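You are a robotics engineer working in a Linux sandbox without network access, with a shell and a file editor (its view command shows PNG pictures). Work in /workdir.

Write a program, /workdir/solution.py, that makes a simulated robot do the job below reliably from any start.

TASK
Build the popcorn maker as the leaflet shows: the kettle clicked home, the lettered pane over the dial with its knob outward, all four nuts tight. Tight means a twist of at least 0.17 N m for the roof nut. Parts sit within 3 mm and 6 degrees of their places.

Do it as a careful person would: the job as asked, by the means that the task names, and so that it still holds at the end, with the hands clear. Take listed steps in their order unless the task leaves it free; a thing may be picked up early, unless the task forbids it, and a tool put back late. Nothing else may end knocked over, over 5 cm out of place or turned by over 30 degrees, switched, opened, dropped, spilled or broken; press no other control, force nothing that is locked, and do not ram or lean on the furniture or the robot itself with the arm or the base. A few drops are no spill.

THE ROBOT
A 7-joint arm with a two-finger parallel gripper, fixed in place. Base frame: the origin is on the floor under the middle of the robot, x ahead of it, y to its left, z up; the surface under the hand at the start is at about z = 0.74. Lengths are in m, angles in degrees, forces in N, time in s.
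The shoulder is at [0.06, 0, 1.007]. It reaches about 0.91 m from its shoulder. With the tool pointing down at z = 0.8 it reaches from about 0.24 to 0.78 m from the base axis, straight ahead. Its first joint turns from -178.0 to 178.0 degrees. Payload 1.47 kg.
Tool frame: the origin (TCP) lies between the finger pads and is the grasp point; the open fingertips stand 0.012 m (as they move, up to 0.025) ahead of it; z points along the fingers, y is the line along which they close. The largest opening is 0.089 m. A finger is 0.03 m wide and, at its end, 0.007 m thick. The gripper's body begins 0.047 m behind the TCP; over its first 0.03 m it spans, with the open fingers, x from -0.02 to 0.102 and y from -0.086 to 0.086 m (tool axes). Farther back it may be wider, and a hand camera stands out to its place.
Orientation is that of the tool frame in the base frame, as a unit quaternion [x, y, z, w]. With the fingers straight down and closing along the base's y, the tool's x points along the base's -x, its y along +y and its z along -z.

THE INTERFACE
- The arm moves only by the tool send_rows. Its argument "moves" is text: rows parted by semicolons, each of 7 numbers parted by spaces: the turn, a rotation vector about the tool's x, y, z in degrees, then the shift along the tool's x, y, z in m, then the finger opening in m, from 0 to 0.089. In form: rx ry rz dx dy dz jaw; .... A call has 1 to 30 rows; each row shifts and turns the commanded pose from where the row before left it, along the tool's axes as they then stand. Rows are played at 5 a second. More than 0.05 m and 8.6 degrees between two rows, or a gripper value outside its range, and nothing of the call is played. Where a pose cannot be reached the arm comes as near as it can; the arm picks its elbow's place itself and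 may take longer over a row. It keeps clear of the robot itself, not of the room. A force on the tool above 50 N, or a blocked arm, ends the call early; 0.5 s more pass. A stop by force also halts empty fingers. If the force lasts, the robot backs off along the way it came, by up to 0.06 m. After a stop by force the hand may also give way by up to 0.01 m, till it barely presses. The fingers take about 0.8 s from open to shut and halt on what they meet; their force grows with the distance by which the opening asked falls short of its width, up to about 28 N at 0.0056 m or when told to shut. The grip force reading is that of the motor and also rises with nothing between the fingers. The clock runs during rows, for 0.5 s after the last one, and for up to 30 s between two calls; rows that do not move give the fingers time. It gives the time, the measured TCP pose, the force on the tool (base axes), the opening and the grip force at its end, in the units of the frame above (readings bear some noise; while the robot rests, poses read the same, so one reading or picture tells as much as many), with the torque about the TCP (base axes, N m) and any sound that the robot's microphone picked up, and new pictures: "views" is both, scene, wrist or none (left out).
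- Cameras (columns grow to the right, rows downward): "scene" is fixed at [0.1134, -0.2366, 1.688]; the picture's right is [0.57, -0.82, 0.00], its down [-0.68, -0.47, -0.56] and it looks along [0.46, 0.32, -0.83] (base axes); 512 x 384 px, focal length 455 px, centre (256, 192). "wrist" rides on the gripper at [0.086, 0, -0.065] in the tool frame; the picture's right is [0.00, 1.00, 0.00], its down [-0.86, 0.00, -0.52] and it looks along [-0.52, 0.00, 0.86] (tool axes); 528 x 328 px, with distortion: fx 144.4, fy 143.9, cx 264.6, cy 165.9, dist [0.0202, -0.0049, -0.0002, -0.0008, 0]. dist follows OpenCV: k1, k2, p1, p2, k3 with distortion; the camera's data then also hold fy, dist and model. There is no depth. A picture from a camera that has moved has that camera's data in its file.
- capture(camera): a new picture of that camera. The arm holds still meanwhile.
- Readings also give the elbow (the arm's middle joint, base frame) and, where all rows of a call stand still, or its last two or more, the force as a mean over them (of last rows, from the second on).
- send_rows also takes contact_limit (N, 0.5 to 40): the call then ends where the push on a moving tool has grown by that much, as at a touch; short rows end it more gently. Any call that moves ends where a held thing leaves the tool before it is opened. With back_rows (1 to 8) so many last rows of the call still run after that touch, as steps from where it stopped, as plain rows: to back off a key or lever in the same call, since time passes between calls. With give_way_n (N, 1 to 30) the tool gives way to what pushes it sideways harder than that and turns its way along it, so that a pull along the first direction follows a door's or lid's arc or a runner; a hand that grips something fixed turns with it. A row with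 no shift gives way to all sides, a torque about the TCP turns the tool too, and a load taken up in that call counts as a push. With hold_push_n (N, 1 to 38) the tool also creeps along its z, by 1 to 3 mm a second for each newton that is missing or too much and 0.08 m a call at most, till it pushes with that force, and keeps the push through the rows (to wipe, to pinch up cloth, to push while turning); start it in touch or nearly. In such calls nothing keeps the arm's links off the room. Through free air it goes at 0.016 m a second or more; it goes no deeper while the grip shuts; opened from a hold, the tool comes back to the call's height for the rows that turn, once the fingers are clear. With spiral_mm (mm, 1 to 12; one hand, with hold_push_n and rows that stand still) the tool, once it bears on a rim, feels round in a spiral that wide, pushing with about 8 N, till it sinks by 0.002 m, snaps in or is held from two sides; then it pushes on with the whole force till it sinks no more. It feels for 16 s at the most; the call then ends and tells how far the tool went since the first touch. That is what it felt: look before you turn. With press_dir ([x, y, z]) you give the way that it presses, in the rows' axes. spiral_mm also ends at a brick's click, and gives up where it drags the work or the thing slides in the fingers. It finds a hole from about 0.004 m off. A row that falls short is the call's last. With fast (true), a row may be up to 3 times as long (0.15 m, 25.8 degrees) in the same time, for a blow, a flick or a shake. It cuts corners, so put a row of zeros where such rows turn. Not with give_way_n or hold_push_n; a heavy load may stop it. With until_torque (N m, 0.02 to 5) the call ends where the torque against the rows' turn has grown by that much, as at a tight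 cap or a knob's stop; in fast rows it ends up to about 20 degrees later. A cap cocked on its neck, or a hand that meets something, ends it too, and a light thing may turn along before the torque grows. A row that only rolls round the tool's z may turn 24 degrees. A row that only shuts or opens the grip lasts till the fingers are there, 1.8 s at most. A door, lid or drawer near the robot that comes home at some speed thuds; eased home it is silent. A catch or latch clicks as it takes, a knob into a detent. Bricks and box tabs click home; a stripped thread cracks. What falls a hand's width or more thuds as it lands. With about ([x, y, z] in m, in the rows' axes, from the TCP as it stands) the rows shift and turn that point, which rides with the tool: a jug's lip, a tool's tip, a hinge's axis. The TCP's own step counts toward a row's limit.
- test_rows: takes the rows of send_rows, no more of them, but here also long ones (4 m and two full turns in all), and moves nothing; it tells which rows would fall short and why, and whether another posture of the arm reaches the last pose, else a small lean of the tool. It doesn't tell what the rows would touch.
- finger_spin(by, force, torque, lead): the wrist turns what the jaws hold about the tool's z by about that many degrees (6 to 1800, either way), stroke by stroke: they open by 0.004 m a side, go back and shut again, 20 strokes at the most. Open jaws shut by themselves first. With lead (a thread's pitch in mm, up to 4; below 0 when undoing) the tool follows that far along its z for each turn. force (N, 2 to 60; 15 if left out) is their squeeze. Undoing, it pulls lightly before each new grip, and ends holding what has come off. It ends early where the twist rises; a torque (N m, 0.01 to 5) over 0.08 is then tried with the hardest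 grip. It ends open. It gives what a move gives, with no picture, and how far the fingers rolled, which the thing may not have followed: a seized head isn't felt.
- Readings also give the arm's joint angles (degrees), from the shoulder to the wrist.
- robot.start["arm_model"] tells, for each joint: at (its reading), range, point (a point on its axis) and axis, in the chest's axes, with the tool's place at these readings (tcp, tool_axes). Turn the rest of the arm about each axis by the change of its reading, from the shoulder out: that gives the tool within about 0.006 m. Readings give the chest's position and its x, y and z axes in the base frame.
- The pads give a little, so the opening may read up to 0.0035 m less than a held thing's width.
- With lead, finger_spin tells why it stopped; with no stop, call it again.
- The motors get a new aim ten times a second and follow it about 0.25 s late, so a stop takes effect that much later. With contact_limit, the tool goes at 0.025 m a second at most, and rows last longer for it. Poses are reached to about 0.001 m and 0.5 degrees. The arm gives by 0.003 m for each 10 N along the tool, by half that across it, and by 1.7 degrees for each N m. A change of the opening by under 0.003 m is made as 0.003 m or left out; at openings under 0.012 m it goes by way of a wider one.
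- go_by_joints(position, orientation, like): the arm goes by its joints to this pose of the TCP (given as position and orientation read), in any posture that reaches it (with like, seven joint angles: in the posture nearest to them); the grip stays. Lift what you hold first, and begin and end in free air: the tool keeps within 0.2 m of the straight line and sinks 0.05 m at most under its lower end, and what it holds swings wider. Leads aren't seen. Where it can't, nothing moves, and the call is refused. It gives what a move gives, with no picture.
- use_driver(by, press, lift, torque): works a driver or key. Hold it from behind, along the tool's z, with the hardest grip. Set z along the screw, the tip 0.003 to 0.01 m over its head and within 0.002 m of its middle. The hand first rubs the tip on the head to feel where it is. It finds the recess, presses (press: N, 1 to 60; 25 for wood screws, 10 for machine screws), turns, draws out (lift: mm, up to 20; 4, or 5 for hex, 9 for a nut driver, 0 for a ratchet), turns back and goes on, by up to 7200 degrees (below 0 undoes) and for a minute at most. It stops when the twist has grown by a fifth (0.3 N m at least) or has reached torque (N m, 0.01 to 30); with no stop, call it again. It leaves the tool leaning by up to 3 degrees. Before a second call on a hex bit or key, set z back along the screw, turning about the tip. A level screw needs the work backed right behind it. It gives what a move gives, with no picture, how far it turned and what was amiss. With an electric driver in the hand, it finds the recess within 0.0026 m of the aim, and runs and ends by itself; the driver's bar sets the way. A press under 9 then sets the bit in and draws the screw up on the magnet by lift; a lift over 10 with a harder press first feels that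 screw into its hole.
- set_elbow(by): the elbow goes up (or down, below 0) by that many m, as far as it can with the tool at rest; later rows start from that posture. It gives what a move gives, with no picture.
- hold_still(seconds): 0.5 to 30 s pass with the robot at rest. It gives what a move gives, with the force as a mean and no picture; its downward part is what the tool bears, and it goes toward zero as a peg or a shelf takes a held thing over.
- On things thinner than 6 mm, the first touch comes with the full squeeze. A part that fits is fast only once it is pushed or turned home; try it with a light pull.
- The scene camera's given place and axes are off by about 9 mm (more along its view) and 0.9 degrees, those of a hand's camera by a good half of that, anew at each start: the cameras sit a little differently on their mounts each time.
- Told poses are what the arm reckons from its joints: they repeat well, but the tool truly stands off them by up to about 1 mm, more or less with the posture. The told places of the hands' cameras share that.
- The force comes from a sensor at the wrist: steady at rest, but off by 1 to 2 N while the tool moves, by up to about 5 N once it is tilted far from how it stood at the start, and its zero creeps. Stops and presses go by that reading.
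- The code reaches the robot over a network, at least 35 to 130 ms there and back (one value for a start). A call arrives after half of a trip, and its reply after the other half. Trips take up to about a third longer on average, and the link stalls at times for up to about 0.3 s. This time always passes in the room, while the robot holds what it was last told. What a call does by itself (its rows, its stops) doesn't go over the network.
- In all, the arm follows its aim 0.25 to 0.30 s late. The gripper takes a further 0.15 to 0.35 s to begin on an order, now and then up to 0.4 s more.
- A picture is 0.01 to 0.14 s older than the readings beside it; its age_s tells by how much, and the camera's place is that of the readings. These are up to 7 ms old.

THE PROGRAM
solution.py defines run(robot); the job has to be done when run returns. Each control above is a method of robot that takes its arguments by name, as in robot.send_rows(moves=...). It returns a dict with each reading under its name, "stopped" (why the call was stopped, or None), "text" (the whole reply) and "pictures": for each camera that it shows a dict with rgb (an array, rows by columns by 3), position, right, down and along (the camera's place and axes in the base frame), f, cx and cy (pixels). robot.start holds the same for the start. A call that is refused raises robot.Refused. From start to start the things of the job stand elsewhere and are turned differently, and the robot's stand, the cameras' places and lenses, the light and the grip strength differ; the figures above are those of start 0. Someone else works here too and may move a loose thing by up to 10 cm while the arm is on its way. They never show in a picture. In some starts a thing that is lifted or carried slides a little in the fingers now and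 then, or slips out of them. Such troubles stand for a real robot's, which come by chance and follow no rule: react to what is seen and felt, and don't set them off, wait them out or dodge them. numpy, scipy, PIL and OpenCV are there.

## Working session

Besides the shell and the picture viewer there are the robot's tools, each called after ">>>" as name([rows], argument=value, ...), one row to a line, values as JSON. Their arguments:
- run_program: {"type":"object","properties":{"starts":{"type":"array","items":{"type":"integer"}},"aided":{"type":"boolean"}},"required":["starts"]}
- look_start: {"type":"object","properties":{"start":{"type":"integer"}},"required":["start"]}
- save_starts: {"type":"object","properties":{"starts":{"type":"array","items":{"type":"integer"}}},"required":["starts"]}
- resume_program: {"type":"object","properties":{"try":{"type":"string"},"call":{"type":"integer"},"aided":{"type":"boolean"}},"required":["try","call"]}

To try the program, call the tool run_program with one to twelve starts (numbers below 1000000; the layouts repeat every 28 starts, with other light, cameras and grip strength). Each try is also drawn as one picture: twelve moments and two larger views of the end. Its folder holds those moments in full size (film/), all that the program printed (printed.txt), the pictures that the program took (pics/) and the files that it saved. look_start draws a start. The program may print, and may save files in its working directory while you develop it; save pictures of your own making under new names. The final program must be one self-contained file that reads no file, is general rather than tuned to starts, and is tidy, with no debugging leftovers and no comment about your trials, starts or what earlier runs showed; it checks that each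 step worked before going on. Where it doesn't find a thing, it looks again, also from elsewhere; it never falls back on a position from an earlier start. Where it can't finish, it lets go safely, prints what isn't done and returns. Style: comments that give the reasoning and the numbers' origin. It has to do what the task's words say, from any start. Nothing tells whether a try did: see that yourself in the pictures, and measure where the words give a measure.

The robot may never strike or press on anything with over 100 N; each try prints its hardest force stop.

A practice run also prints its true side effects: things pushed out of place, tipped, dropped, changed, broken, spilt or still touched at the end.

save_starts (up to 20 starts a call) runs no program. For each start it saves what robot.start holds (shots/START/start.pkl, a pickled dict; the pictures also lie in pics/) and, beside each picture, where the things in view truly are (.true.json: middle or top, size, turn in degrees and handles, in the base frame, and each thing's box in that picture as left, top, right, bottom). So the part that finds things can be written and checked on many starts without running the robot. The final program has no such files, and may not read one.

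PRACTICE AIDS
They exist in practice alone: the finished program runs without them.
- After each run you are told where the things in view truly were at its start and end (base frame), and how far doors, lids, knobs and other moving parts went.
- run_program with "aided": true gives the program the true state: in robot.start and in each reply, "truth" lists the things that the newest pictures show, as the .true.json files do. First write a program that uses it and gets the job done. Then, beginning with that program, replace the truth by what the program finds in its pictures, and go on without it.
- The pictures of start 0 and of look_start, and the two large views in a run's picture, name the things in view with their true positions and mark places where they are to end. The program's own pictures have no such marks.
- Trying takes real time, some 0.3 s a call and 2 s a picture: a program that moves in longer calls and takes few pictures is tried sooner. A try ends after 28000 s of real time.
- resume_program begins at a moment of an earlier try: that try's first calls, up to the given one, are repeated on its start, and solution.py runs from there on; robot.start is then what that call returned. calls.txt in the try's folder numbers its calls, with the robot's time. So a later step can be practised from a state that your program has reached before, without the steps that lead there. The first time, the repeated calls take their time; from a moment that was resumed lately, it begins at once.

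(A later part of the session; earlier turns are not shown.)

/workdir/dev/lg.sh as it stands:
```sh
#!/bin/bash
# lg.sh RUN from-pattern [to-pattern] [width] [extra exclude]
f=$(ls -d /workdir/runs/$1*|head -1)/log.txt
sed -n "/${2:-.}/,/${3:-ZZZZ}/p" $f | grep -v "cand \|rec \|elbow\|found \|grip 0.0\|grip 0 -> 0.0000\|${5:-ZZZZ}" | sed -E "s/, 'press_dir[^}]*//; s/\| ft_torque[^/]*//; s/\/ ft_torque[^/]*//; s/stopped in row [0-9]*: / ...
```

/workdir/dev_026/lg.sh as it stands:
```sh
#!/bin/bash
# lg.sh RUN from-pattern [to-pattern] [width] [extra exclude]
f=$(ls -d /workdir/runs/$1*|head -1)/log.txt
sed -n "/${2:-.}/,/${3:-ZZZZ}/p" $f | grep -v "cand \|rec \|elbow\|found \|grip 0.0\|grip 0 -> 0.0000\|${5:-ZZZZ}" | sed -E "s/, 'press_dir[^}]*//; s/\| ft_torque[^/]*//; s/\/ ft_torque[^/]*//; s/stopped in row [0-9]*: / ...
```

>>> run_program(starts=[156,146,151,141,147,153,159,160,163,165,157,161], aided=true)

```text
start 156: the program ran to its end; ended at 1880 s after 718 calls; force stops 0; side effects: none; picture: runs/027_start156/film.png
truly, at the start (base frame, m): popcorn maker base middle [0.664, 0.09, 0.839], turned -90.0 degrees; popcorn catcher middle [0.613, 0.268, 0.76], turned -14.0 degrees; kernel stirrer middle [0.454, 0.226, 0.756], turned 160.0 degrees; kettle lid middle [0.781, -0.232, 0.756], turned 8.0 degrees; corner post middle [0.523, 0.475, 0.81], turned -90.0 degrees; corner post middle [0.523, 0.405, 0.81], turned -90.0 degrees; corner post middle [0.523, 0.335, 0.81], turned -90.0 degrees; corner post middle [0.523, 0.265, 0.81], turned -90.0 degrees; side pane middle [0.726, -0.23, 0.807], turned -90.0 degrees; side pane middle [0.661, -0.23, 0.807], turned -90.0 degrees; side pane middle [0.596, -0.23, 0.807], turned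 -90.0 degrees; hatch pane middle [0.525, -0.23, 0.807], turned -90.0 degrees; popcorn maker roof middle [0.667, 0.452, 0.767], turned -12.0 degrees; popping kettle middle [0.714, -0.115, 0.772], turned -119.0 degrees; roof nut middle [0.419, 0.119, 0.749], turned -168.0 degrees; roof nut middle [0.463, 0.273, 0.749], turned 163.0 degrees
truly, at the end (base frame, m): popcorn maker base middle [0.624, 0.083, 0.839], turned -90.0 degrees; popcorn catcher middle [0.628, 0.083, 0.81], turned -1.0 degrees; corner post middle [0.693, 0.018, 0.856], turned 179.0 degrees; corner post middle [0.563, 0.148, 0.856], turned -88.0 degrees; corner post middle [0.563, 0.018, 0.856], turned -91.0 degrees; corner post middle [0.693, 0.148, 0.856], turned -89.0 degrees; side pane middle [0.628, 0.148, 0.857], turned 0.0 degrees; side pane middle [0.693, 0.082, 0.857], turned 90.0 degrees; hatch pane middle [0.557, 0.083, 0.857], turned -90.0 degrees; popcorn maker roof middle [0.629, 0.083, 0.937], turned 0.0 degrees; popping kettle middle [0.628, 0.083, 0.85], turned -180.0 degrees; roof nut middle [0.563, 0.018, 0.932], turned 60.0 degrees; roof nut middle [0.693, 0.018, 0.932], turned 111.0 degrees; roof nut middle [0.693, 0.148, 0.932], turned 92.0 degrees; roof nut middle [0.563, 0.148, 0.932], turned -60.0 degrees; popcorn maker board middle [0.623, 0.09, 0.756], turned -90.0 degrees
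The popcorn maker is built.

start 146: the program ran to its end; ended at 1958 s after 790 calls; force stops 0; side effects: none; picture: runs/027_start146/film.png
truly, at the start (base frame, m): popcorn maker base middle [0.664, -0.06, 0.839], turned -90.0 degrees; popcorn catcher middle [0.71, 0.114, 0.76], turned -176.0 degrees; kernel stirrer middle [0.337, -0.147, 0.756], turned -79.0 degrees; kettle lid middle [0.567, -0.259, 0.759], turned -101.0 degrees; corner post middle [0.523, 0.325, 0.81], turned -90.0 degrees; corner post middle [0.523, 0.255, 0.81], turned -90.0 degrees; corner post middle [0.523, 0.185, 0.81], turned -90.0 degrees; corner post middle [0.523, 0.115, 0.81], turned -90.0 degrees; side pane middle [0.726, -0.38, 0.807], turned -90.0 degrees; side pane middle [0.661, -0.38, 0.807], turned -90.0 degrees; side pane middle [0.596, -0.38, 0.807], turned -90.0 degrees; hatch pane middle [0.525, -0.38, 0.807], turned -90.0 degrees; popcorn maker roof middle [0.668, 0.275, 0.767], turned -90.0 degrees; popping kettle middle [0.701, -0.186, 0.772], turned 84.0 degrees; roof nut middle [0.459, -0.026, 0.753], turned -93.0 degrees; roof nut middle [0.464, -0.169, 0.752], turned -87.0 degrees
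truly, at the end (base frame, m): popcorn maker base middle [0.624, -0.056, 0.839], turned -91.0 degrees; popcorn catcher middle [0.628, -0.056, 0.81], turned 91.0 degrees; corner post middle [0.564, 0.009, 0.856], turned -89.0 degrees; corner post middle [0.563, -0.12, 0.856], turned -92.0 degrees; corner post middle [0.693, -0.122, 0.856], turned -90.0 degrees; side pane middle [0.628, -0.122, 0.857], turned -1.0 degrees; hatch pane middle [0.557, -0.055, 0.857], turned -91.0 degrees; popcorn maker roof middle [0.629, -0.056, 0.937], turned -91.0 degrees; popping kettle middle [0.628, -0.056, 0.85], turned 129.0 degrees; roof nut middle [0.459, -0.026, 0.753], turned -93.0 degrees; roof nut middle [0.564, 0.009, 0.932], turned -43.0 degrees; roof nut middle [0.694, 0.008, 0.932], turned -9.0 degrees; roof nut middle [0.563, -0.121, 0.932], turned 178.0 degrees; popcorn maker board middle [0.623, -0.06, 0.756], turned -90.0 degrees
Mishap: the nut cannot be taken so that it fits.
Mishap: the nut cannot be taken so that it fits.
Mishap: the nut cannot be taken so that it fits.
Mishap: the nut cannot be taken so that it fits.
Mishap: the nut cannot be taken so that it fits.
Not built in: 1 nut.

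start 151: the program ran to its end; ended at 1866 s after 704 calls; force stops 0; side effects: none; picture: runs/027_start151/film.png
truly, at the start (base frame, m): popcorn maker base middle [0.664, -0.01, 0.839], turned -90.0 degrees; popcorn catcher middle [0.671, 0.207, 0.76], turned -60.0 degrees; kernel stirrer middle [0.357, -0.348, 0.756], turned 38.0 degrees; kettle lid middle [0.614, -0.147, 0.759], turned 25.0 degrees; corner post middle [0.523, 0.375, 0.81], turned -90.0 degrees; corner post middle [0.523, 0.305, 0.81], turned -90.0 degrees; corner post middle [0.523, 0.235, 0.81], turned -90.0 degrees; corner post middle [0.523, 0.165, 0.81], turned -90.0 degrees; side pane middle [0.726, -0.33, 0.807], turned -90.0 degrees; side pane middle [0.661, -0.33, 0.807], turned -90.0 degrees; side pane middle [0.596, -0.33, 0.807], turned -90.0 degrees; hatch pane middle [0.525, -0.33, 0.807], turned -90.0 degrees; popcorn maker roof middle [0.662, 0.396, 0.767], turned 74.0 degrees; popping kettle middle [0.775, -0.185, 0.769], turned 156.0 degrees; roof nut middle [0.515, -0.085, 0.757], turned -43.0 degrees; roof nut middle [0.472, 0.255, 0.752], turned 152.0 degrees
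truly, at the end (base frame, m): popcorn maker base middle [0.623, -0.007, 0.839], turned -90.0 degrees; popcorn catcher middle [0.628, -0.007, 0.81], turned -90.0 degrees; corner post middle [0.563, 0.058, 0.856], turned -88.0 degrees; corner post middle [0.562, -0.072, 0.856], turned -90.0 degrees; corner post middle [0.693, 0.058, 0.856], turned -89.0 degrees; side pane middle [0.628, 0.058, 0.857], turned 0.0 degrees; side pane middle [0.628, -0.072, 0.857], turned 0.0 degrees; side pane middle [0.693, -0.007, 0.857], turned -90.0 degrees; hatch pane middle [0.556, -0.007, 0.857], turned -90.0 degrees; popcorn maker roof middle [0.627, -0.007, 0.937], turned 0.0 degrees; popping kettle middle [0.627, -0.007, 0.85], turned -155.0 degrees; roof nut middle [0.563, 0.058, 0.932], turned -54.0 degrees; roof nut middle [0.693, 0.057, 0.932], turned 135.0 degrees; roof nut middle [0.562, -0.072, 0.932], turned 175.0 degrees; roof nut middle [0.692, -0.073, 0.932], turned -41.0 degrees; popcorn maker board middle [0.623, -0.01, 0.756], turned -90.0 degrees
The popcorn maker is built.

start 141: the program ran to its end; ended at 1823 s after 690 calls; force stops 0; side effects: none; picture: runs/027_start141/film.png
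truly, at the start (base frame, m): popcorn maker base middle [0.66, -0.051, 0.839], turned 95.0 degrees; popcorn catcher middle [0.678, 0.11, 0.76], turned -90.0 degrees; kernel stirrer middle [0.487, -0.239, 0.764], turned 150.0 degrees; kettle lid middle [0.607, -0.269, 0.759], turned -61.0 degrees; corner post middle [0.523, 0.325, 0.81], turned -90.0 degrees; corner post middle [0.523, 0.255, 0.81], turned -90.0 degrees; corner post middle [0.523, 0.185, 0.81], turned -90.0 degrees; corner post middle [0.523, 0.115, 0.81], turned -90.0 degrees; side pane middle [0.726, -0.38, 0.807], turned -90.0 degrees; side pane middle [0.661, -0.38, 0.807], turned -90.0 degrees; side pane middle [0.596, -0.38, 0.807], turned -90.0 degrees; hatch pane middle [0.525, -0.38, 0.807], turned -90.0 degrees; popcorn maker roof middle [0.649, 0.344, 0.767], turned 97.0 degrees; popping kettle middle [0.73, -0.269, 0.772], turned 31.0 degrees; roof nut middle [0.477, 0.385, 0.749], turned -71.0 degrees; roof nut middle [0.414, 0.032, 0.749], turned -113.0 degrees
truly, at the end (base frame, m): popcorn maker base middle [0.619, -0.046, 0.839], turned 95.0 degrees; popcorn catcher middle [0.616, -0.047, 0.81], turned -84.0 degrees; corner post middle [0.544, 0.012, 0.856], turned -84.0 degrees; corner post middle [0.557, -0.117, 0.856], turned -87.0 degrees; corner post middle [0.674, 0.024, 0.856], turned -85.0 degrees; side pane middle [0.609, 0.018, 0.857], turned 6.0 degrees; side pane middle [0.551, -0.053, 0.857], turned -84.0 degrees; popcorn maker roof middle [0.615, -0.047, 0.937], turned 96.0 degrees; popping kettle middle [0.615, -0.047, 0.85], turned 82.0 degrees; roof nut middle [0.686, -0.105, 0.932], turned -141.0 degrees; roof nut middle [0.557, -0.118, 0.932], turned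 -161.0 degrees; roof nut middle [0.544, 0.012, 0.932], turned 141.0 degrees; roof nut middle [0.674, 0.024, 0.932], turned 49.0 degrees; popcorn maker board middle [0.623, -0.06, 0.756], turned -90.0 degrees; popcorn maker leaflet middle [0.878, 0.18, 0.873], turned -90.0 degrees
The popcorn maker is built.

start 147: the program ran to its end; ended at 580 s after 282 calls; force stops 5, the hardest at 50 N; side effects: none; picture: runs/027_start147/film.png
truly, at the start (base frame, m): popcorn maker base middle [0.593, 0.11, 0.839], turned -96.0 degrees; popcorn catcher middle [0.68, 0.348, 0.76], turned 22.0 degrees; kernel stirrer middle [0.465, -0.055, 0.76], turned -167.0 degrees; kettle lid middle [0.761, 0.078, 0.759], turned 137.0 degrees; corner post middle [0.523, 0.525, 0.81], turned -90.0 degrees; corner post middle [0.523, 0.455, 0.81], turned -90.0 degrees; corner post middle [0.523, 0.385, 0.81], turned -90.0 degrees; corner post middle [0.523, 0.315, 0.81], turned -90.0 degrees; side pane middle [0.726, -0.18, 0.807], turned -90.0 degrees; side pane middle [0.661, -0.18, 0.807], turned -90.0 degrees; side pane middle [0.596, -0.18, 0.807], turned -90.0 degrees; hatch pane middle [0.525, -0.18, 0.807], turned -90.0 degrees; popcorn maker roof middle [0.639, 0.522, 0.767], turned 173.0 degrees; popping kettle middle [0.678, -0.047, 0.772], turned -122.0 degrees; roof nut middle [0.532, 0.256, 0.757], turned -117.0 degrees; roof nut middle [0.398, 0.258, 0.749], turned -89.0 degrees
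truly, at the end (base frame, m): popcorn maker base middle [0.594, 0.109, 0.839], turned -97.0 degrees; popcorn catcher middle [0.597, 0.109, 0.81], turned -97.0 degrees; kernel stirrer middle [0.46, -0.39, 0.756], turned 151.0 degrees; kettle lid middle [0.761, 0.078, 0.759], turned 137.0 degrees; corner post middle [0.523, 0.525, 0.81], turned -90.0 degrees; corner post middle [0.523, 0.455, 0.81], turned -90.0 degrees; corner post middle [0.523, 0.385, 0.81], turned -90.0 degrees; corner post middle [0.523, 0.315, 0.81], turned -90.0 degrees; side pane middle [0.726, -0.18, 0.807], turned -90.0 degrees; side pane middle [0.661, -0.18, 0.807], turned -90.0 degrees; side pane middle [0.596, -0.18, 0.807], turned -90.0 degrees; hatch pane middle [0.524, -0.18, 0.807], turned -90.0 degrees; popcorn maker roof middle [0.639, 0.522, 0.767], turned 173.0 degrees; popping kettle middle [0.598, 0.108, 0.85], turned -158.0 degrees; roof nut middle [0.42, 0.37, 0.749], turned -148.0 degrees; roof nut middle [0.398, 0.258, 0.749], turned -89.0 degrees
Mishap: a move was stopped: stopped in row 9: the force on the tool passed its limit at 50 N (the readings are from after the stop); the commanded pose is now the measured one.
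Mishap: a move was stopped: stopped in row 8: the force on the tool passed its limit at 50 N (the readings are from after the stop); the commanded pose is now the measured one.
Mishap: a move was stopped: stopped in row 13: the force on the tool passed its limit at 50 N (the readings are from after the stop); the commanded pose is now the measured one.
Mishap: a move was stopped: stopped in row 11: the force on the tool passed its limit at 50 N (the readings are from after the stop); the commanded pose is now the measured one.
Mishap: a move was stopped: stopped in row 12: the force on the tool passed its limit at 50 N (the readings are from after the stop); the commanded pose is now the measured one.
Not built in: 1 stirrer, 1 lid, 4 post, 3 side pane, 1 lettered pane, 1 roof, 4 nut.

start 153: the program ran to its end; ended at 2282 s after 895 calls; force stops 0; side effects: none; picture: runs/027_start153/film.png
truly, at the start (base frame, m): popcorn maker base middle [0.664, 0.04, 0.839], turned -90.0 degrees; popcorn catcher middle [0.653, 0.204, 0.76], turned -165.0 degrees; kernel stirrer middle [0.527, -0.096, 0.764], turned 105.0 degrees; kettle lid middle [0.618, -0.125, 0.759], turned -90.0 degrees; corner post middle [0.523, 0.425, 0.81], turned -90.0 degrees; corner post middle [0.523, 0.355, 0.81], turned -90.0 degrees; corner post middle [0.523, 0.285, 0.81], turned -90.0 degrees; corner post middle [0.523, 0.215, 0.81], turned -90.0 degrees; side pane middle [0.726, -0.28, 0.807], turned -90.0 degrees; side pane middle [0.661, -0.28, 0.807], turned -90.0 degrees; side pane middle [0.596, -0.28, 0.807], turned -90.0 degrees; hatch pane middle [0.525, -0.28, 0.807], turned -90.0 degrees; popcorn maker roof middle [0.648, 0.384, 0.767], turned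 87.0 degrees; popping kettle middle [0.728, -0.113, 0.772], turned 5.0 degrees; roof nut middle [0.448, -0.102, 0.749], turned -168.0 degrees; roof nut middle [0.46, 0.221, 0.752], turned 84.0 degrees
truly, at the end (base frame, m): popcorn maker base middle [0.624, 0.038, 0.839], turned -90.0 degrees; popcorn catcher middle [0.627, 0.038, 0.81], turned 180.0 degrees; kettle lid middle [0.627, 0.038, 0.88], turned -60.0 degrees; corner post middle [0.562, 0.103, 0.856], turned -90.0 degrees; corner post middle [0.562, -0.027, 0.856], turned -89.0 degrees; corner post middle [0.693, -0.027, 0.856], turned -89.0 degrees; corner post middle [0.693, 0.103, 0.856], turned -90.0 degrees; side pane middle [0.628, -0.027, 0.857], turned 0.0 degrees; side pane middle [0.628, 0.103, 0.857], turned 0.0 degrees; side pane middle [0.693, 0.038, 0.857], turned 90.0 degrees; hatch pane middle [0.556, 0.038, 0.857], turned -90.0 degrees; popcorn maker roof middle [0.627, 0.038, 0.937], turned 90.0 degrees; popping kettle middle [0.628, 0.038, 0.85], turned 9.0 degrees; roof nut middle [0.563, -0.027, 0.932], turned 177.0 degrees; roof nut middle [0.563, 0.103, 0.932], turned 28.0 degrees; popcorn maker leaflet middle [0.878, 0.28, 0.873], turned -90.0 degrees
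Mishap: a part slipped out of the fingers.
Mishap: a part slipped out of the fingers.
Mishap: the nut has slid too far in the fingers.
Mishap: the nut has slid too far in the fingers.
Mishap: no nut was found.
Mishap: no nut was found.
Mishap: no nut was found.
Not built in: 1 nut.

start 159: the program ran to its end; ended at 141 s after 100 calls; force stops 0; side effects: none; picture: runs/027_start159/film.png
truly, at the start (base frame, m): popcorn maker base middle [0.664, 0.04, 0.839], turned -90.0 degrees; popcorn catcher middle [0.678, 0.21, 0.76], turned -90.0 degrees; kernel stirrer middle [0.401, -0.041, 0.756], turned -86.0 degrees; kettle lid middle [0.569, -0.14, 0.759], turned 57.0 degrees; corner post middle [0.523, 0.425, 0.81], turned -90.0 degrees; corner post middle [0.523, 0.355, 0.81], turned -90.0 degrees; corner post middle [0.523, 0.285, 0.81], turned -90.0 degrees; corner post middle [0.523, 0.215, 0.81], turned -90.0 degrees; side pane middle [0.726, -0.28, 0.807], turned -90.0 degrees; side pane middle [0.661, -0.28, 0.807], turned -90.0 degrees; side pane middle [0.596, -0.28, 0.807], turned -90.0 degrees; hatch pane middle [0.525, -0.28, 0.807], turned -90.0 degrees; popcorn maker roof middle [0.668, 0.375, 0.767], turned -90.0 degrees; popping kettle middle [0.784, -0.135, 0.768], turned -152.0 degrees; roof nut middle [0.464, 0.222, 0.749], turned 116.0 degrees; roof nut middle [0.484, 0.1, 0.757], turned 155.0 degrees
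truly, at the end (base frame, m): popcorn maker base middle [0.664, 0.04, 0.839], turned -90.0 degrees; popcorn catcher middle [0.678, 0.21, 0.76], turned -90.0 degrees; kernel stirrer middle [0.401, -0.041, 0.756], turned -86.0 degrees; kettle lid middle [0.569, -0.14, 0.759], turned 57.0 degrees; corner post middle [0.523, 0.425, 0.81], turned -90.0 degrees; corner post middle [0.523, 0.355, 0.81], turned -90.0 degrees; corner post middle [0.523, 0.285, 0.81], turned -90.0 degrees; corner post middle [0.523, 0.215, 0.81], turned -90.0 degrees; side pane middle [0.726, -0.28, 0.807], turned -90.0 degrees; side pane middle [0.661, -0.28, 0.807], turned -90.0 degrees; side pane middle [0.596, -0.28, 0.807], turned -90.0 degrees; hatch pane middle [0.525, -0.28, 0.807], turned -90.0 degrees; popcorn maker roof middle [0.668, 0.375, 0.767], turned -90.0 degrees; popping kettle middle [0.784, -0.135, 0.768], turned -152.0 degrees; roof nut middle [0.464, 0.222, 0.749], turned 116.0 degrees; roof nut middle [0.484, 0.1, 0.757], turned 155.0 degrees
Mishap: the base was not found.
Mishap: the base was not found.
Mishap: the base was not found.
Mishap: the base was not found.
Mishap: the base was not found.
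Not built in: 1 catcher, 1 kettle, 1 stirrer, 1 lid, 4 post, 3 side pane, 1 lettered pane, 1 roof, 4 nut.

start 160: the program ran to its end; ended at 1774 s after 647 calls; force stops 0; side effects: none; picture: runs/027_start160/film.png
truly, at the start (base frame, m): popcorn maker base middle [0.582, 0.111, 0.839], turned -178.0 degrees; popcorn catcher middle [0.644, 0.313, 0.76], turned -122.0 degrees; kernel stirrer middle [0.426, -0.128, 0.756], turned 165.0 degrees; kettle lid middle [0.569, -0.069, 0.759], turned -2.0 degrees; corner post middle [0.523, 0.475, 0.81], turned -90.0 degrees; corner post middle [0.523, 0.405, 0.81], turned -90.0 degrees; corner post middle [0.523, 0.335, 0.81], turned -90.0 degrees; corner post middle [0.523, 0.265, 0.81], turned -90.0 degrees; side pane middle [0.726, -0.23, 0.807], turned -90.0 degrees; side pane middle [0.661, -0.23, 0.807], turned -90.0 degrees; side pane middle [0.596, -0.23, 0.807], turned -90.0 degrees; hatch pane middle [0.525, -0.23, 0.807], turned -90.0 degrees; popcorn maker roof middle [0.659, 0.505, 0.767], turned -165.0 degrees; popping kettle middle [0.78, -0.103, 0.768], turned 100.0 degrees; roof nut middle [0.4, 0.092, 0.749], turned 49.0 degrees; roof nut middle [0.498, -0.089, 0.757], turned -108.0 degrees
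truly, at the end (base frame, m): popcorn maker base middle [0.581, 0.11, 0.839], turned -178.0 degrees; popcorn catcher middle [0.58, 0.106, 0.81], turned -178.0 degrees; corner post middle [0.513, 0.169, 0.856], turned -88.0 degrees; corner post middle [0.518, 0.039, 0.856], turned -88.0 degrees; corner post middle [0.643, 0.173, 0.856], turned -88.0 degrees; side pane middle [0.516, 0.104, 0.857], turned 92.0 degrees; side pane middle [0.645, 0.108, 0.857], turned 92.0 degrees; hatch pane middle [0.577, 0.177, 0.857], turned -178.0 degrees; popcorn maker roof middle [0.581, 0.107, 0.937], turned -178.0 degrees; popping kettle middle [0.581, 0.106, 0.85], turned 133.0 degrees; roof nut middle [0.514, 0.169, 0.932], turned 3.0 degrees; roof nut middle [0.648, 0.044, 0.932], turned -106.0 degrees; roof nut middle [0.518, 0.039, 0.932], turned -179.0 degrees; roof nut middle [0.643, 0.173, 0.932], turned 42.0 degrees; popcorn maker board middle [0.623, 0.09, 0.756], turned -90.0 degrees; popcorn maker leaflet middle [0.879, 0.322, 0.873], turned -90.0 degrees
The popcorn maker is built.

start 163: the program ran to its end; ended at 1962 s after 787 calls; force stops 0; side effects: none; picture: runs/027_start163/film.png
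truly, at the start (base frame, m): popcorn maker base middle [0.671, 0.032, 0.839], turned -176.0 degrees; popcorn catcher middle [0.678, 0.21, 0.76], turned -90.0 degrees; kernel stirrer middle [0.514, -0.1, 0.764], turned 160.0 degrees; kettle lid middle [0.618, -0.143, 0.759], turned -21.0 degrees; corner post middle [0.523, 0.425, 0.81], turned -90.0 degrees; corner post middle [0.523, 0.355, 0.81], turned -90.0 degrees; corner post middle [0.523, 0.285, 0.81], turned -90.0 degrees; corner post middle [0.523, 0.215, 0.81], turned -90.0 degrees; side pane middle [0.726, -0.28, 0.807], turned -90.0 degrees; side pane middle [0.661, -0.28, 0.807], turned -90.0 degrees; side pane middle [0.596, -0.28, 0.807], turned -90.0 degrees; hatch pane middle [0.525, -0.28, 0.807], turned -90.0 degrees; popcorn maker roof middle [0.663, 0.409, 0.767], turned -168.0 degrees; popping kettle middle [0.712, -0.166, 0.772], turned 164.0 degrees; roof nut middle [0.463, 0.211, 0.752], turned 88.0 degrees; roof nut middle [0.436, 0.055, 0.749], turned 97.0 degrees
truly, at the end (base frame, m): popcorn maker base middle [0.63, 0.029, 0.839], turned -176.0 degrees; popcorn catcher middle [0.631, 0.025, 0.81], turned -86.0 degrees; corner post middle [0.561, 0.086, 0.856], turned -86.0 degrees; corner post middle [0.57, -0.044, 0.856], turned -87.0 degrees; corner post middle [0.7, -0.034, 0.856], turned -88.0 degrees; corner post middle [0.691, 0.095, 0.856], turned -88.0 degrees; side pane middle [0.635, -0.039, 0.857], turned 4.0 degrees; side pane middle [0.566, 0.021, 0.857], turned -86.0 degrees; side pane middle [0.696, 0.03, 0.857], turned -86.0 degrees; hatch pane middle [0.625, 0.096, 0.857], turned -176.0 degrees; popcorn maker roof middle [0.631, 0.025, 0.937], turned -176.0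 degrees; popping kettle middle [0.63, 0.025, 0.85], turned 123.0 degrees; roof nut middle [0.691, 0.095, 0.932], turned 171.0 degrees; roof nut middle [0.57, -0.044, 0.932], turned 39.0 degrees; roof nut middle [0.7, -0.035, 0.932], turned -73.0 degrees; roof nut middle [0.561, 0.086, 0.932], turned 28.0 degrees
The popcorn maker is built.

start 165: the program ran to its end; ended at 1756 s after 664 calls; force stops 0; side effects: none; picture: runs/027_start165/film.png
truly, at the start (base frame, m): popcorn maker base middle [0.662, 0.022, 0.839], turned 90.0 degrees; popcorn catcher middle [0.624, 0.216, 0.76], turned -8.0 degrees; kernel stirrer middle [0.474, 0.09, 0.762], turned 166.0 degrees; kettle lid middle [0.581, -0.14, 0.759], turned 3.0 degrees; corner post middle [0.523, 0.425, 0.81], turned -90.0 degrees; corner post middle [0.523, 0.355, 0.81], turned -90.0 degrees; corner post middle [0.523, 0.285, 0.81], turned -90.0 degrees; corner post middle [0.523, 0.215, 0.81], turned -90.0 degrees; side pane middle [0.726, -0.28, 0.807], turned -90.0 degrees; side pane middle [0.661, -0.28, 0.807], turned -90.0 degrees; side pane middle [0.596, -0.28, 0.807], turned -90.0 degrees; hatch pane middle [0.525, -0.28, 0.807], turned -90.0 degrees; popcorn maker roof middle [0.663, 0.444, 0.767], turned 163.0 degrees; popping kettle middle [0.722, -0.177, 0.772], turned 5.0 degrees; roof nut middle [0.318, 0.25, 0.749], turned 178.0 degrees; roof nut middle [0.376, -0.044, 0.749], turned 52.0 degrees
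truly, at the end (base frame, m): popcorn maker base middle [0.628, 0.021, 0.839], turned 90.0 degrees; popcorn catcher middle [0.625, 0.022, 0.81], turned 0.0 degrees; corner post middle [0.559, 0.086, 0.856], turned -90.0 degrees; corner post middle [0.559, -0.043, 0.856], turned -90.0 degrees; corner post middle [0.69, -0.043, 0.856], turned -91.0 degrees; corner post middle [0.69, 0.086, 0.856], turned -90.0 degrees; side pane middle [0.625, -0.043, 0.857], turned 0.0 degrees; side pane middle [0.625, 0.086, 0.857], turned 0.0 degrees; side pane middle [0.559, 0.021, 0.857], turned 90.0 degrees; hatch pane middle [0.696, 0.021, 0.857], turned 90.0 degrees; popcorn maker roof middle [0.625, 0.021, 0.937], turned 90.0 degrees; popping kettle middle [0.624, 0.021, 0.85], turned -71.0 degrees; roof nut middle [0.559, 0.086, 0.932], turned 123.0 degrees; roof nut middle [0.689, 0.086, 0.932], turned 59.0 degrees; roof nut middle [0.559, -0.044, 0.932], turned -133.0 degrees; roof nut middle [0.689, -0.044, 0.932], turned 154.0 degrees
The popcorn maker is built.

start 157: the program ran to its end; ended at 1944 s after 763 calls; force stops 0; side effects: none; picture: runs/027_start157/film.png
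truly, at the start (base frame, m): popcorn maker base middle [0.553, 0.045, 0.839], turned -11.0 degrees; popcorn catcher middle [0.678, 0.21, 0.76], turned -90.0 degrees; kernel stirrer middle [0.512, -0.091, 0.764], turned -156.0 degrees; kettle lid middle [0.6, -0.126, 0.759], turned -107.0 degrees; corner post middle [0.523, 0.425, 0.81], turned -90.0 degrees; corner post middle [0.523, 0.355, 0.81], turned -90.0 degrees; corner post middle [0.523, 0.285, 0.81], turned -90.0 degrees; corner post middle [0.523, 0.215, 0.81], turned -90.0 degrees; side pane middle [0.726, -0.28, 0.807], turned -90.0 degrees; side pane middle [0.661, -0.28, 0.807], turned -90.0 degrees; side pane middle [0.596, -0.28, 0.807], turned -90.0 degrees; hatch pane middle [0.525, -0.28, 0.807], turned -90.0 degrees; popcorn maker roof middle [0.668, 0.375, 0.767], turned -90.0 degrees; popping kettle middle [0.728, -0.154, 0.772], turned 45.0 degrees; roof nut middle [0.377, 0.471, 0.749], turned -1.0 degrees; roof nut middle [0.36, -0.041, 0.749], turned 99.0 degrees
truly, at the end (base frame, m): popcorn maker base middle [0.553, 0.046, 0.839], turned -10.0 degrees; popcorn catcher middle [0.554, 0.05, 0.81], turned 166.0 degrees; corner post middle [0.606, -0.025, 0.856], turned -102.0 degrees; corner post middle [0.502, 0.126, 0.856], turned -99.0 degrees; corner post middle [0.629, 0.102, 0.856], turned -10.0 degrees; corner post middle [0.478, -0.002, 0.856], turned -99.0 degrees; side pane middle [0.565, 0.114, 0.857], turned -10.0 degrees; side pane middle [0.618, 0.039, 0.857], turned 80.0 degrees; side pane middle [0.49, 0.062, 0.857], turned 79.0 degrees; popcorn maker roof middle [0.554, 0.051, 0.937], turned -100.0 degrees; roof nut middle [0.501, 0.126, 0.932], turned -60.0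 degrees; roof nut middle [0.606, -0.026, 0.932], turned 89.0 degrees; roof nut middle [0.629, 0.102, 0.932], turned 154.0 degrees; roof nut middle [0.478, -0.002, 0.932], turned 178.0 degrees; popcorn maker board middle [0.623, 0.04, 0.756], turned -90.0 degrees; popcorn maker leaflet middle [0.878, 0.28, 0.873], turned -90.0 degrees
Mishap: the catcher has slid too far in the fingers.
The popcorn maker is built.

start 161: the program ran to its end; ended at 1870 s after 706 calls; force stops 0; side effects: none; picture: runs/027_start161/film.png
truly, at the start (base frame, m): popcorn maker base middle [0.664, -0.06, 0.839], turned -90.0 degrees; popcorn catcher middle [0.678, 0.11, 0.76], turned -90.0 degrees; kernel stirrer middle [0.521, 0.052, 0.764], turned -130.0 degrees; kettle lid middle [0.604, -0.222, 0.759], turned 180.0 degrees; corner post middle [0.523, 0.325, 0.81], turned -90.0 degrees; corner post middle [0.523, 0.255, 0.81], turned -90.0 degrees; corner post middle [0.523, 0.185, 0.81], turned -90.0 degrees; corner post middle [0.523, 0.115, 0.81], turned -90.0 degrees; side pane middle [0.726, -0.38, 0.807], turned -90.0 degrees; side pane middle [0.661, -0.38, 0.807], turned -90.0 degrees; side pane middle [0.596, -0.38, 0.807], turned -90.0 degrees; hatch pane middle [0.525, -0.38, 0.807], turned -90.0 degrees; popcorn maker roof middle [0.668, 0.275, 0.767], turned -90.0 degrees; popping kettle middle [0.729, -0.201, 0.772], turned 96.0 degrees; roof nut middle [0.372, -0.025, 0.749], turned 140.0 degrees; roof nut middle [0.468, 0.244, 0.749], turned 44.0 degrees
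truly, at the end (base frame, m): popcorn maker base middle [0.624, -0.055, 0.839], turned -90.0 degrees; popcorn catcher middle [0.628, -0.055, 0.81], turned -90.0 degrees; corner post middle [0.562, 0.01, 0.856], turned -91.0 degrees; corner post middle [0.562, -0.12, 0.856], turned -90.0 degrees; corner post middle [0.692, -0.12, 0.856], turned -88.0 degrees; corner post middle [0.692, 0.01, 0.856], turned -91.0 degrees; side pane middle [0.628, 0.01, 0.857], turned 0.0 degrees; side pane middle [0.692, -0.055, 0.857], turned -90.0 degrees; hatch pane middle [0.556, -0.056, 0.857], turned -90.0 degrees; popcorn maker roof middle [0.627, -0.055, 0.937], turned -90.0 degrees; popping kettle middle [0.628, -0.055, 0.85], turned 111.0 degrees; roof nut middle [0.693, -0.12, 0.932], turned 93.0 degrees; roof nut middle [0.692, 0.01, 0.932], turned -13.0 degrees; roof nut middle [0.562, 0.01, 0.932], turned -160.0 degrees; roof nut middle [0.563, -0.12, 0.932], turned -52.0 degrees; popcorn maker board middle [0.623, -0.06, 0.756], turned -90.0 degrees
Mishap: the fingers missed the lid.
The popcorn maker is built.
```

```bash
cd /workdir; bash dev/lg.sh 027_start147 "done 2" "ZZZ" 210 | head -40; echo ------; grep -v "go_by" runs/027_start159/log.txt | head -8 | cut -c1-200
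```

```text
[320s c163] === done 2 stirrer
[333s c170] inspect stirrer <.4681 -.056 .7453 yaw 12.8 tilt 11.5> 0.66 [-0.5 0.4 -0.2]
[333s c170] plan stirrer <.4681 -.056 .7453 yaw 12.8 tilt 11.5> 0.52 (<.4633 -.0558 .7907 yaw -2.4 tilt 179.5>, <.4631 -.3931 .7855 yaw -45.0 tilt 168.0>)
[340s c172] pregrasp stirrer 0.64 [-0.3 -0.4 0. ]
[344s c175] settle 0 [0.26 0.18 0. ]
[346s c176] grip 0 -> .0135 28.1 [ 0.3 -0.1 0.5]
[352s c180] held stirrer like 0.43 0.42 d [ 2.2 -2. -2.3] 17.9 TRUE [ 1. -0.1 -0.4] tilt 2 vs 0
[355s c182] rows 9 cl3 off [-0.2 -0.1 10.7] <.4631 -.3933 .7863 yaw -45.2 tilt 167.8> F [ 0.4 -0.2 0.7] | CONTACT
[366s c188] rows 11 {} off [ 9. 6.3 126.7] <.3736 -.4099 .9424 yaw -18.7 tilt 178.2> F [-2.4 4.9 0.5] | the force on the tool passed its limit at 50 N (the readings are from af / stops so far: 1, the hardest at
[366s c188] MISHAP a move was stopped: the force on the tool passed its limit at 50 N (the readings are from after the stop)
[368s c189] rows 3 {} off [0.2 0.2 0.3] <.3738 -.4097 .9427 yaw -18.6 tilt 178.2> F [-2.2 4.8 0.9] | / stops so far: 1, the hardest at 50 N
[370s c190] rows 7 cl10 off [ 1.1 0.9 -1. ] <.3747 -.409 .9714 yaw -18.2 tilt 178.7> F [ 0.1 4.1 -2.8] / stops so far: 1, the hardest at 50 N
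[370s c191] rows 1 {} off [ 1.1 0.9 -1. ] <.3747 -.409 .9714 yaw -18.2 tilt 178.9> F [ 0. 4.4 -2.5] | / stops so far: 1, the hardest at 50 N
[371s c192] rows 1 {} off [ 0.5 0.5 -0.5] <.3747 -.409 .9714 yaw -18.2 tilt 178.9> F [-0.3 4.4 -2.5] | / stops so far: 1, the hardest at 50 N
[373s c193] rows 7 {} off [ 0. -0.7 0.6] <.4289 -.3612 .8163 yaw -9.4 tilt 179.7> F [ 0.4 0. -0.2] / stops so far: 1, the hardest at 50 N
[376s c195] rows 11 {} off [ 10.4 6.3 134.6] <.375 -.4099 .9503 yaw -18.1 tilt 178.0> F [-1.2 2.6 0. ] | the force on the tool passed its limit at 50 N (the readings are from af / stops so far: 2, the hardest a
[376s c195] MISHAP a move was stopped: the force on the tool passed its limit at 50 N (the readings are from after the stop)
[377s c196] rows 3 {} off [0.2 0.3 0.3] <.3752 -.4096 .9506 yaw -18.1 tilt 178.3> F [-1.3 3.8 0.4] | / stops so far: 2, the hardest at 50 N
[379s c197] rows 7 cl10 off [ 1.3 0.4 -1.3] <.3763 -.4095 .979 yaw -17.8 tilt 178.8> F [-0.3 4.5 -2.8] / stops so far: 2, the hardest at 50 N
[380s c198] rows 1 {} off [ 1.4 0.4 -0.8] <.3764 -.4095 .9795 yaw -17.8 tilt 178.8> F [ 0. 4.5 -2.8] | / stops so far: 2, the hardest at 50 N
[381s c199] rows 1 {} off [ 0.7 0.2 -0.4] <.3764 -.4095 .9795 yaw -17.8 tilt 178.8> F [-0.3 4.4 -2.9] | / stops so far: 2, the hardest at 50 N
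[382s c200] rows 1 {} off [ 0.6 -0. -0.5] <.3763 -.4097 1.009 yaw -17.9 tilt 178.7> F [ 0. 4.7 -2.3] / stops so far: 2, the hardest at 50 N
[384s c201] go_by_joints {'position': [0.46, 0.2, 1.04], 'orientation': [.9961946980917454, 0.0, .08715574274765815, 0.0], 'like': [26.56505117707799, -10.0, 0.0, 120.0, 0.0, 63.22466038200762, 3.6109560038817]
[386s c202] rows 8 {} off [ 1.3 -0.8 0.5] <.4252 .4992 1.0142 yaw -0.1 tilt 172.4> F [ 0.5 0.2 -0.3] / stops so far: 2, the hardest at 50 N
[388s c204] rows 7 {} off [ 0.2 -0.5 0.5] <.4241 .2595 1.0142 yaw -0.2 tilt 171.9> F [0.1 0.7 0. ] / stops so far: 2, the hardest at 50 N
[390s c206] rows 7 {} off [ 0.1 -1.2 -0.1] <.424 .0188 1.0136 yaw 0.0 tilt 172.1> F [ 0.1 0.6 -0.3] / stops so far: 2, the hardest at 50 N
[393s c208] rows 7 {} off [ 0.2 -1.3 1. ] <.4241 -.2213 1.0147 yaw 0.0 tilt 172.2> F [-0.2 0.5 -0.2] / stops so far: 2, the hardest at 50 N
[395s c210] rows 6 {} off [ 0.6 -0.1 0.3] <.6401 -.2201 .995 yaw 0.2 tilt 155.2> F [-0.2 1.2 0. ] / stops so far: 2, the hardest at 50 N
[397s c212] rows 7 {} off [-0.2 0.4 -0.3] <.6393 .0204 .9944 yaw 0.2 tilt 155.2> F [-0.1 0.9 -0.5] / stops so far: 2, the hardest at 50 N
[399s c214] rows 7 {} off [-0. 0.4 -0.6] <.6395 .2604 .9941 yaw 0.2 tilt 155.2> F [-0.2 1. -0.2] / stops so far: 2, the hardest at 50 N
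[402s c216] rows 7 {} off [0.6 0. 0.2] <.631 .4922 .9949 yaw 0.2 tilt 155.2> F [-0.1 1. -0.1] / stops so far: 2, the hardest at 50 N
[402s c217] pane <.5982 -.1803 .748 yaw 90.4 tilt 2.8> [0.59, 0.18] [0. 0.32]
[402s c217] pane <.6634 -.1873 .748 yaw 90.3 tilt 2.9> [0.0, 0.12] [0.12 0. ]
[402s c217] pane <.5324 -.1804 .748 yaw 89.8 tilt 2.5> [0.0, 0.08] [0.08 0. ]
[402s c217] pane <.7288 -.1801 .748 yaw 89.2 tilt 2.7> [0.0, 0.0] [0. 0.]
[432s c218] rows 1 {} off [ 0.5 -0.1 0.3] <.631 .4921 .9951 yaw 0.2 tilt 155.2> F [-0.2 1.2 -0.3] | / stops so far: 2, the hardest at 50 N
[438s c219] rows 26 {} off [-2. 0.8 -0.1] <.4323 -.4044 .8149 yaw 20.5 tilt 179.8> F [ 0.7 -0.1 0.2] / stops so far: 2, the hardest at 50 N
[442s c221] rows 15 {} off [ 9.3 4.4 130. ] <.3752 -.4122 .945 yaw -17.9 tilt 176.2> F [0.9 2.4 0.1] | the force on the tool passed its limit at 50 N (the readings are from a / stops so far: 3, the hardest at 5
[442s c221] MISHAP a move was stopped: the force on the tool passed its limit at 50 N (the readings are from after the stop)
[443s c222] rows 3 {} off [-0.1 0.9 0.1] <.3751 -.4113 .9451 yaw -18.2 tilt 176.9> F [0.6 3.7 1.9] | / stops so far: 3, the hardest at 50 N
------
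[22s c17 p8]    cand base [0.668 0.04 ] 0.2700
[22s c17 p8]    rec [('bas', 0.3, 0, 0), ('bas', 0.31, 0, 3), ('bas', 0.27, 0, 87), ('bas', 0.21, 0, 5), ('bas', 0.2, 0, 85)]
[22s c17 p8] MISHAP the base was not found
[27s c18 p8]   grip 0.0890 -> 0.0888 0.1000 [ 0.6  0.3 -0.2]
[50s c37 p16]    cand base [0.668 0.04 ] 0.3100
[50s c37 p16]    rec [('bas', 0.33, 0, 0), ('bas', 0.31, 0, 3), ('bas', 0.29, 0, 87), ('bas', 0.24, 0, 5), ('bas', 0.2, 0, 84)]
[50s c37 p16] MISHAP the base was not found
[55s c38 p16]   grip 0.0890 -> 0.0888 0.0000 [ 0.2  0.6 -0.1]
```

```bash
cd /workdir && grep "nut\|stirrer\|draw\|MISHAP" runs/027_start146/log.txt | grep -v "cand\|held\|rests\|pregrasp" | cut -c1-190 | head -24; echo -----; bash dev/lg.sh 027_start153 "done 16" "no nut" 200 | head -50
```

```text
[44s c29 p14]    rec [('nut', 0.68, 0, 0), ('nut', 0.66, 5, 0), ('nut', 0.66, 4, 0), ('nut', 0.65, 6, 0), ('nut', 0.64, 21, 60)]
[44s c29 p14]    rec [('nut', 0.72, 0, 0), ('nut', 0.69, 14, 162), ('nut', 0.61, 25, 47), ('nut', 0.65, 19, 18), ('nut', 0.54, 39, -74)]
[44s c29 p14]    rec [('nut', 0.62, 0, 0), ('nut', 0.58, 37, 103), ('nut', 0.59, 35, 88), ('nut', 0.56, 90, -93), ('nut', 0.55, 41, 131)]
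[44s c29 p14]    rec [('nut', 0.45, 37, 133), ('nut', 0.45, 37, 123), ('nut', 0.45, 37, 112), ('nut', 0.46, 0, 0), ('nut', 0.45, 37, 146)]
[44s c29 p14]    rec [('sti', 0.19, 90, -19), ('nut', 0.25, 90, -69), ('nut', 0.24, 90, -63), ('sti', 0.18, 90, 4), ('sti', 0.19, 90, 176)]
[44s c29 p14]    rec [('nut', 0.5, 40, 15), ('nut', 0.49, 41, 31), ('nut', 0.5, 40, 4), ('nut', 0.11, 37, 59), ('nut', 0.22, 90, -30)]
[44s c29 p14] found nut <0.4421 -0.0773 0.7400 yaw 0.0 tilt 0.0> 0.7200
[44s c29 p14] found nut <0.4856 0.0562 0.7480 yaw -0.0 tilt 0.0> 0.6800
[44s c29 p14] found nut <0.4575 -0.0259 0.7400 yaw -0.0 tilt 0.0> 0.6200
[44s c29 p14] found stirrer <0.3384 -0.1462 0.7400 yaw 103.6 tilt 0.0> 0.5700
[44s c29 p14] found nut <0.4609 -0.1690 0.7400 yaw 0.0 tilt 0.0> 0.4600
[44s c29 p14] draw 0.0400 0.0057 0.0433
[91s c39 p17]    rec [('nut', 0.75, 0, 0), ('nut', 0.72, 2, 0), ('nut', 0.72, 5, -1), ('nut', 0.72, 5, 0), ('nut', 0.57, 33, 43)]
[91s c39 p17] inspect nut <0.4850 0.0566 0.7480 yaw 0.0 tilt 0.0> 0.7500 [-0.6  0.4  0. ]
[91s c39 p17] plan nut <0.4850 0.0566 0.7480 yaw 0.0 tilt 0.0> 0.3300 (<0.4850 0.0566 0.7819 yaw 90.0 tilt 180.0>, <0.4201 0.3899 0.7739 yaw 45.0 tilt 180.0>)
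[122s c54 p20] draw 0.0400 0.0057 0.0433
[277s c138 p37] === done 2 stirrer
[291s c145 p40] inspect stirrer <0.3369 -0.1474 0.7400 yaw 100.6 tilt 0.0> 0.7100 [-1.4 -1.2  0. ]
[291s c145 p40] plan stirrer <0.3369 -0.1474 0.7400 yaw 100.6 tilt 0.0> 4.2800 (<0.3369 -0.1474 0.7860 yaw -34.4 tilt 180.0>, <0.6281 -0.0569 0.8841 yaw 44.8 tilt 180.0>)
[972s c527 p98] === done 13 nut
[988s c534 p101]    rec [('nut', 0.81, 0, 0), ('nut', 0.6, 32, 92), ('nut', 0.6, 33, 75), ('nut', 0.6, 31, -34), ('nut', 0.57, 35, -161)]
[988s c534 p101] inspect nut <0.4202 0.3895 0.7400 yaw 0.0 tilt 0.0> 0.8100 [-0.2 -0.3 -0. ]
[988s c534 p101] plan nut <0.4202 0.3895 0.7400 yaw 0.0 tilt 0.0> 0.4500 (<0.4202 0.3895 0.7739 yaw 45.0 tilt 180.0>, <0.6940 0.0082 0.9570 yaw -0.4 tilt 180.0>)
[1192s c562 p104] === done 14 nut
-----
[1610s c670] === done 16 nut
[1625s c677] inspect nut <.3847 .2362 0.74 yaw -0.0 tilt 0.0> 0.66 [-1.6 -0.3 0. ]
[1625s c677] plan nut <.3847 .2362 0.74 yaw -0.0 tilt 0.0> 0.45 (<.3847 .2362 .7739 yaw 30.0 tilt 180.0>, <.6923 .1033 .9568 yaw 15.2 tilt 180.0>)
[1631s c679] pregrasp nut 0.76 [1.8 0.3 0. ]
[1636s c683] settle 1 [-0.42 0.38 0. ]
[1638s c684] grip 0 -> .0247 28.1 [-1.3 0.1 -0.7]
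[1643s c688] held nut like 0.5 0.62 SLID d [0.6 0. 0.8] 14.7 TRUE [-1.5 -0.6 0.1] tilt 180 vs 0
[1643s c688] base <.6283 .0383 .7979 yaw -179.9 tilt 0.0> q 0.73 [0.7 0.1 0. ] -.0600
[1643s c688] MISHAP the nut has slid too far in the fingers
[1646s c690] held nut like 0.68 0.68 d [-0.2 -0.1 -0.4] 0.5 TRUE [-2.5 -0.8 -0.8] tilt 180 vs 15
[1650s c692] held nut like 0.66 0.69 d [-0. 0. -0.6] -0.1 TRUE [-2. -0.8 -1.1] tilt 166 vs 0
[1653s c694] rows 9 cl3 off [-0.3 0.1 13.1] <.4446 .2329 .7757 yaw 30.1 tilt 165.5> F [-1.6 0.4 0.1] | CONTACT
[1675s c706] inspect nut <.4378 .2282 0.74 yaw 0.0 tilt 0.0> 0.65 [-2.3 -1.9 -3.1]
[1675s c706] plan nut <.4378 .2282 0.74 yaw 0.0 tilt 0.0> 0.45 (<.4378 .2282 .7739 yaw 30.0 tilt 180.0>, <.6931 .1034 .9568 yaw 15.1 tilt 180.0>)
[1682s c708] pregrasp nut 0.76 [0.9 0.9 0. ]
[1687s c713] settle 2 [-0.3 -0.62 0. ]
[1689s c714] grip 0 -> .024 27.6 [-1.6 0.5 -0.5]
[1694s c718] held nut like 0.53 0.64 d [1.1 0.2 2.2] 14.3 TRUE [-1.2 -0.9 0.4] tilt 180 vs 0
[1694s c718] base <.6281 .0382 .7979 yaw -180.0 tilt 0.0> q 0.72 [-0.2 -0.1 0. ] -.0900
[1698s c721] settle 0 [0.13 0.06 0. ]
[1700s c722] nut rests 2.6000
[1759s c723] finger_spin {'by': 1440, 'lead': 1.0, 'torque': 0.25, 'force': 15} <.6916 .1032 .9594 yaw -145.2 tilt 179.8> F [-1.5 0.6 -0.6] | / fingers rolled: 880.0 / strokes: 6
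[1828s c724] finger_spin {'by': 1440, 'lead': 1.0, 'torque': 0.25, 'force': 15} <.6922 .1035 .9591 yaw -155.7 tilt 179.2> F [-1.3 0.6 -0.7] | / fingers rolled: 910.0 / strokes: 6
[1896s c725] finger_spin {'by': 1440, 'lead': 1.0, 'torque': 0.25, 'force': 15} <.6926 .1034 .9622 yaw -156.2 tilt 179.1> F [-1.2 0.6 -0.8] | / fingers rolled: 900.0 / strokes: 6
[1956s c726] finger_spin {'by': 1440, 'lead': 1.0, 'torque': 0.25, 'force': 15} <.6918 .1026 .9632 yaw -155.9 tilt 179.2> F [-1.6 0.9 -1.1] | / fingers rolled: 900.0 / strokes: 6
[2016s c727] finger_spin {'by': 1440, 'lead': 1.0, 'torque': 0.25, 'force': 15} <.6918 .1021 .9633 yaw -156.8 tilt 178.5> F [-1.3 0.7 -1.1] | / fingers rolled: 900.0 / strokes: 6
[2024s c730] held nut like 0.03 0.61 SLID d [ -0.1 -0.1 -17.2] -1.9 TRUE [ 0.3 -0.9 -27.6] tilt 180 vs 0
[2024s c730] base <.6284 .0385 .7979 yaw -179.9 tilt 0.0> q 0.77 [0.2 0.3 0. ] .0400
[2030s c735] settle 2 [-0.09 0.26 0. ]
[2032s c736] nut rests 4.4000
[2034s c737] finger_spin {'by': 1440, 'lead': 1.0, 'torque': 0.25, 'force': 15} <.6914 .1036 .9793 yaw 15.2 tilt 178.2> F [-1.1 0.6 -1. ] | the jaws are shut, and hold nothing | / fingers rolled: 0.0 
[2038s c740] held nut like 0.2 0.55 SLID d [ 5.2 0.9 -19.8] 15.3 TRUE [ 0.7 -0.8 -27. ] tilt 180 vs 0
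[2038s c740] base <.6282 .0384 .7979 yaw -180.0 tilt 0.0> q 0.78 [-0.2 -0.1 0. ] -.0400
[2038s c740] MISHAP the nut has slid too far in the fingers
[2046s c746] go_by_joints {'position': [0.46, 0.2, 1.051289083759101], 'orientation': [.9961946980917454, 0.0, .08715574274765815, 0.0], 'like': [26.56505117707799, -10.0, 0.0, 120.0, 0.0, 65.07271778
[2083s c769] inspect nut <.6902 .0739 .7604 yaw 92.1 tilt 90.0> 0.2 [-2.3 -1.8 0. ]
[2088s c772] go_by_joints {'position': [0.46, 0.2, 1.04], 'orientation': [.9961946980917454, 0.0, .08715574274765815, 0.0], 'like': [26.56505117707799, -10.0, 0.0, 120.0, 0.0, 63.22466038200762, 3.610
[2124s c795] inspect nut <.6896 .0206 .7604 yaw 90.2 tilt 90.0> 0.2 [-4.8 10.5 1.1]
[2124s c795] MISHAP no nut was found
```

```bash
cd /workdir && ls runs/027_start147/film runs/027_start147/pics | head -30 | tr '\n' ' '; sed -n 186,190p runs/027_start147/calls.txt | cut -c1-300; python3 - <<'E'
import cv2,glob,numpy as np
f=sorted(glob.glob('/workdir/runs/027_start147/film/*'))
a=cv2.imread(glob.glob('/workdir/runs/027_start147/pics/000_scene.png')[0])
b=cv2.imread('/workdir/runs/027_start147/film.png'); print(b.shape)
cv2.imwrite('/workdir/tmp/a.png',cv2.resize(b,None,fx=1400/b.shape[1],fy=1400/b.shape[1],interpolation=cv2.INTER_AREA))
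E
```

```text
runs/027_start147/film: 00_0s.png 01_31s.png 02_76s.png 03_106s.png 04_126s.png 05_162s.png 06_198s.png 07_255s.png 08_303s.png 09_379s.png 10_456s.png 11_580s.png  runs/027_start147/pics: 000_scene.json 000_scene.png 000_wrist.json 000_wrist.png 004_wrist.json 004_wrist.png 006_wrist.json 006_wrist.png 008_wrist.json 008_wrist.png 011_wrist.json 011_wrist.png 013_wrist.json 013_wrist.png 015_wrist.json 186 364.0 s send_rows
187 364.1 s capture
188 366.4 s send_rows
189 367.6 s send_rows
190 369.6 s send_rows
(1000, 1280, 3)
```

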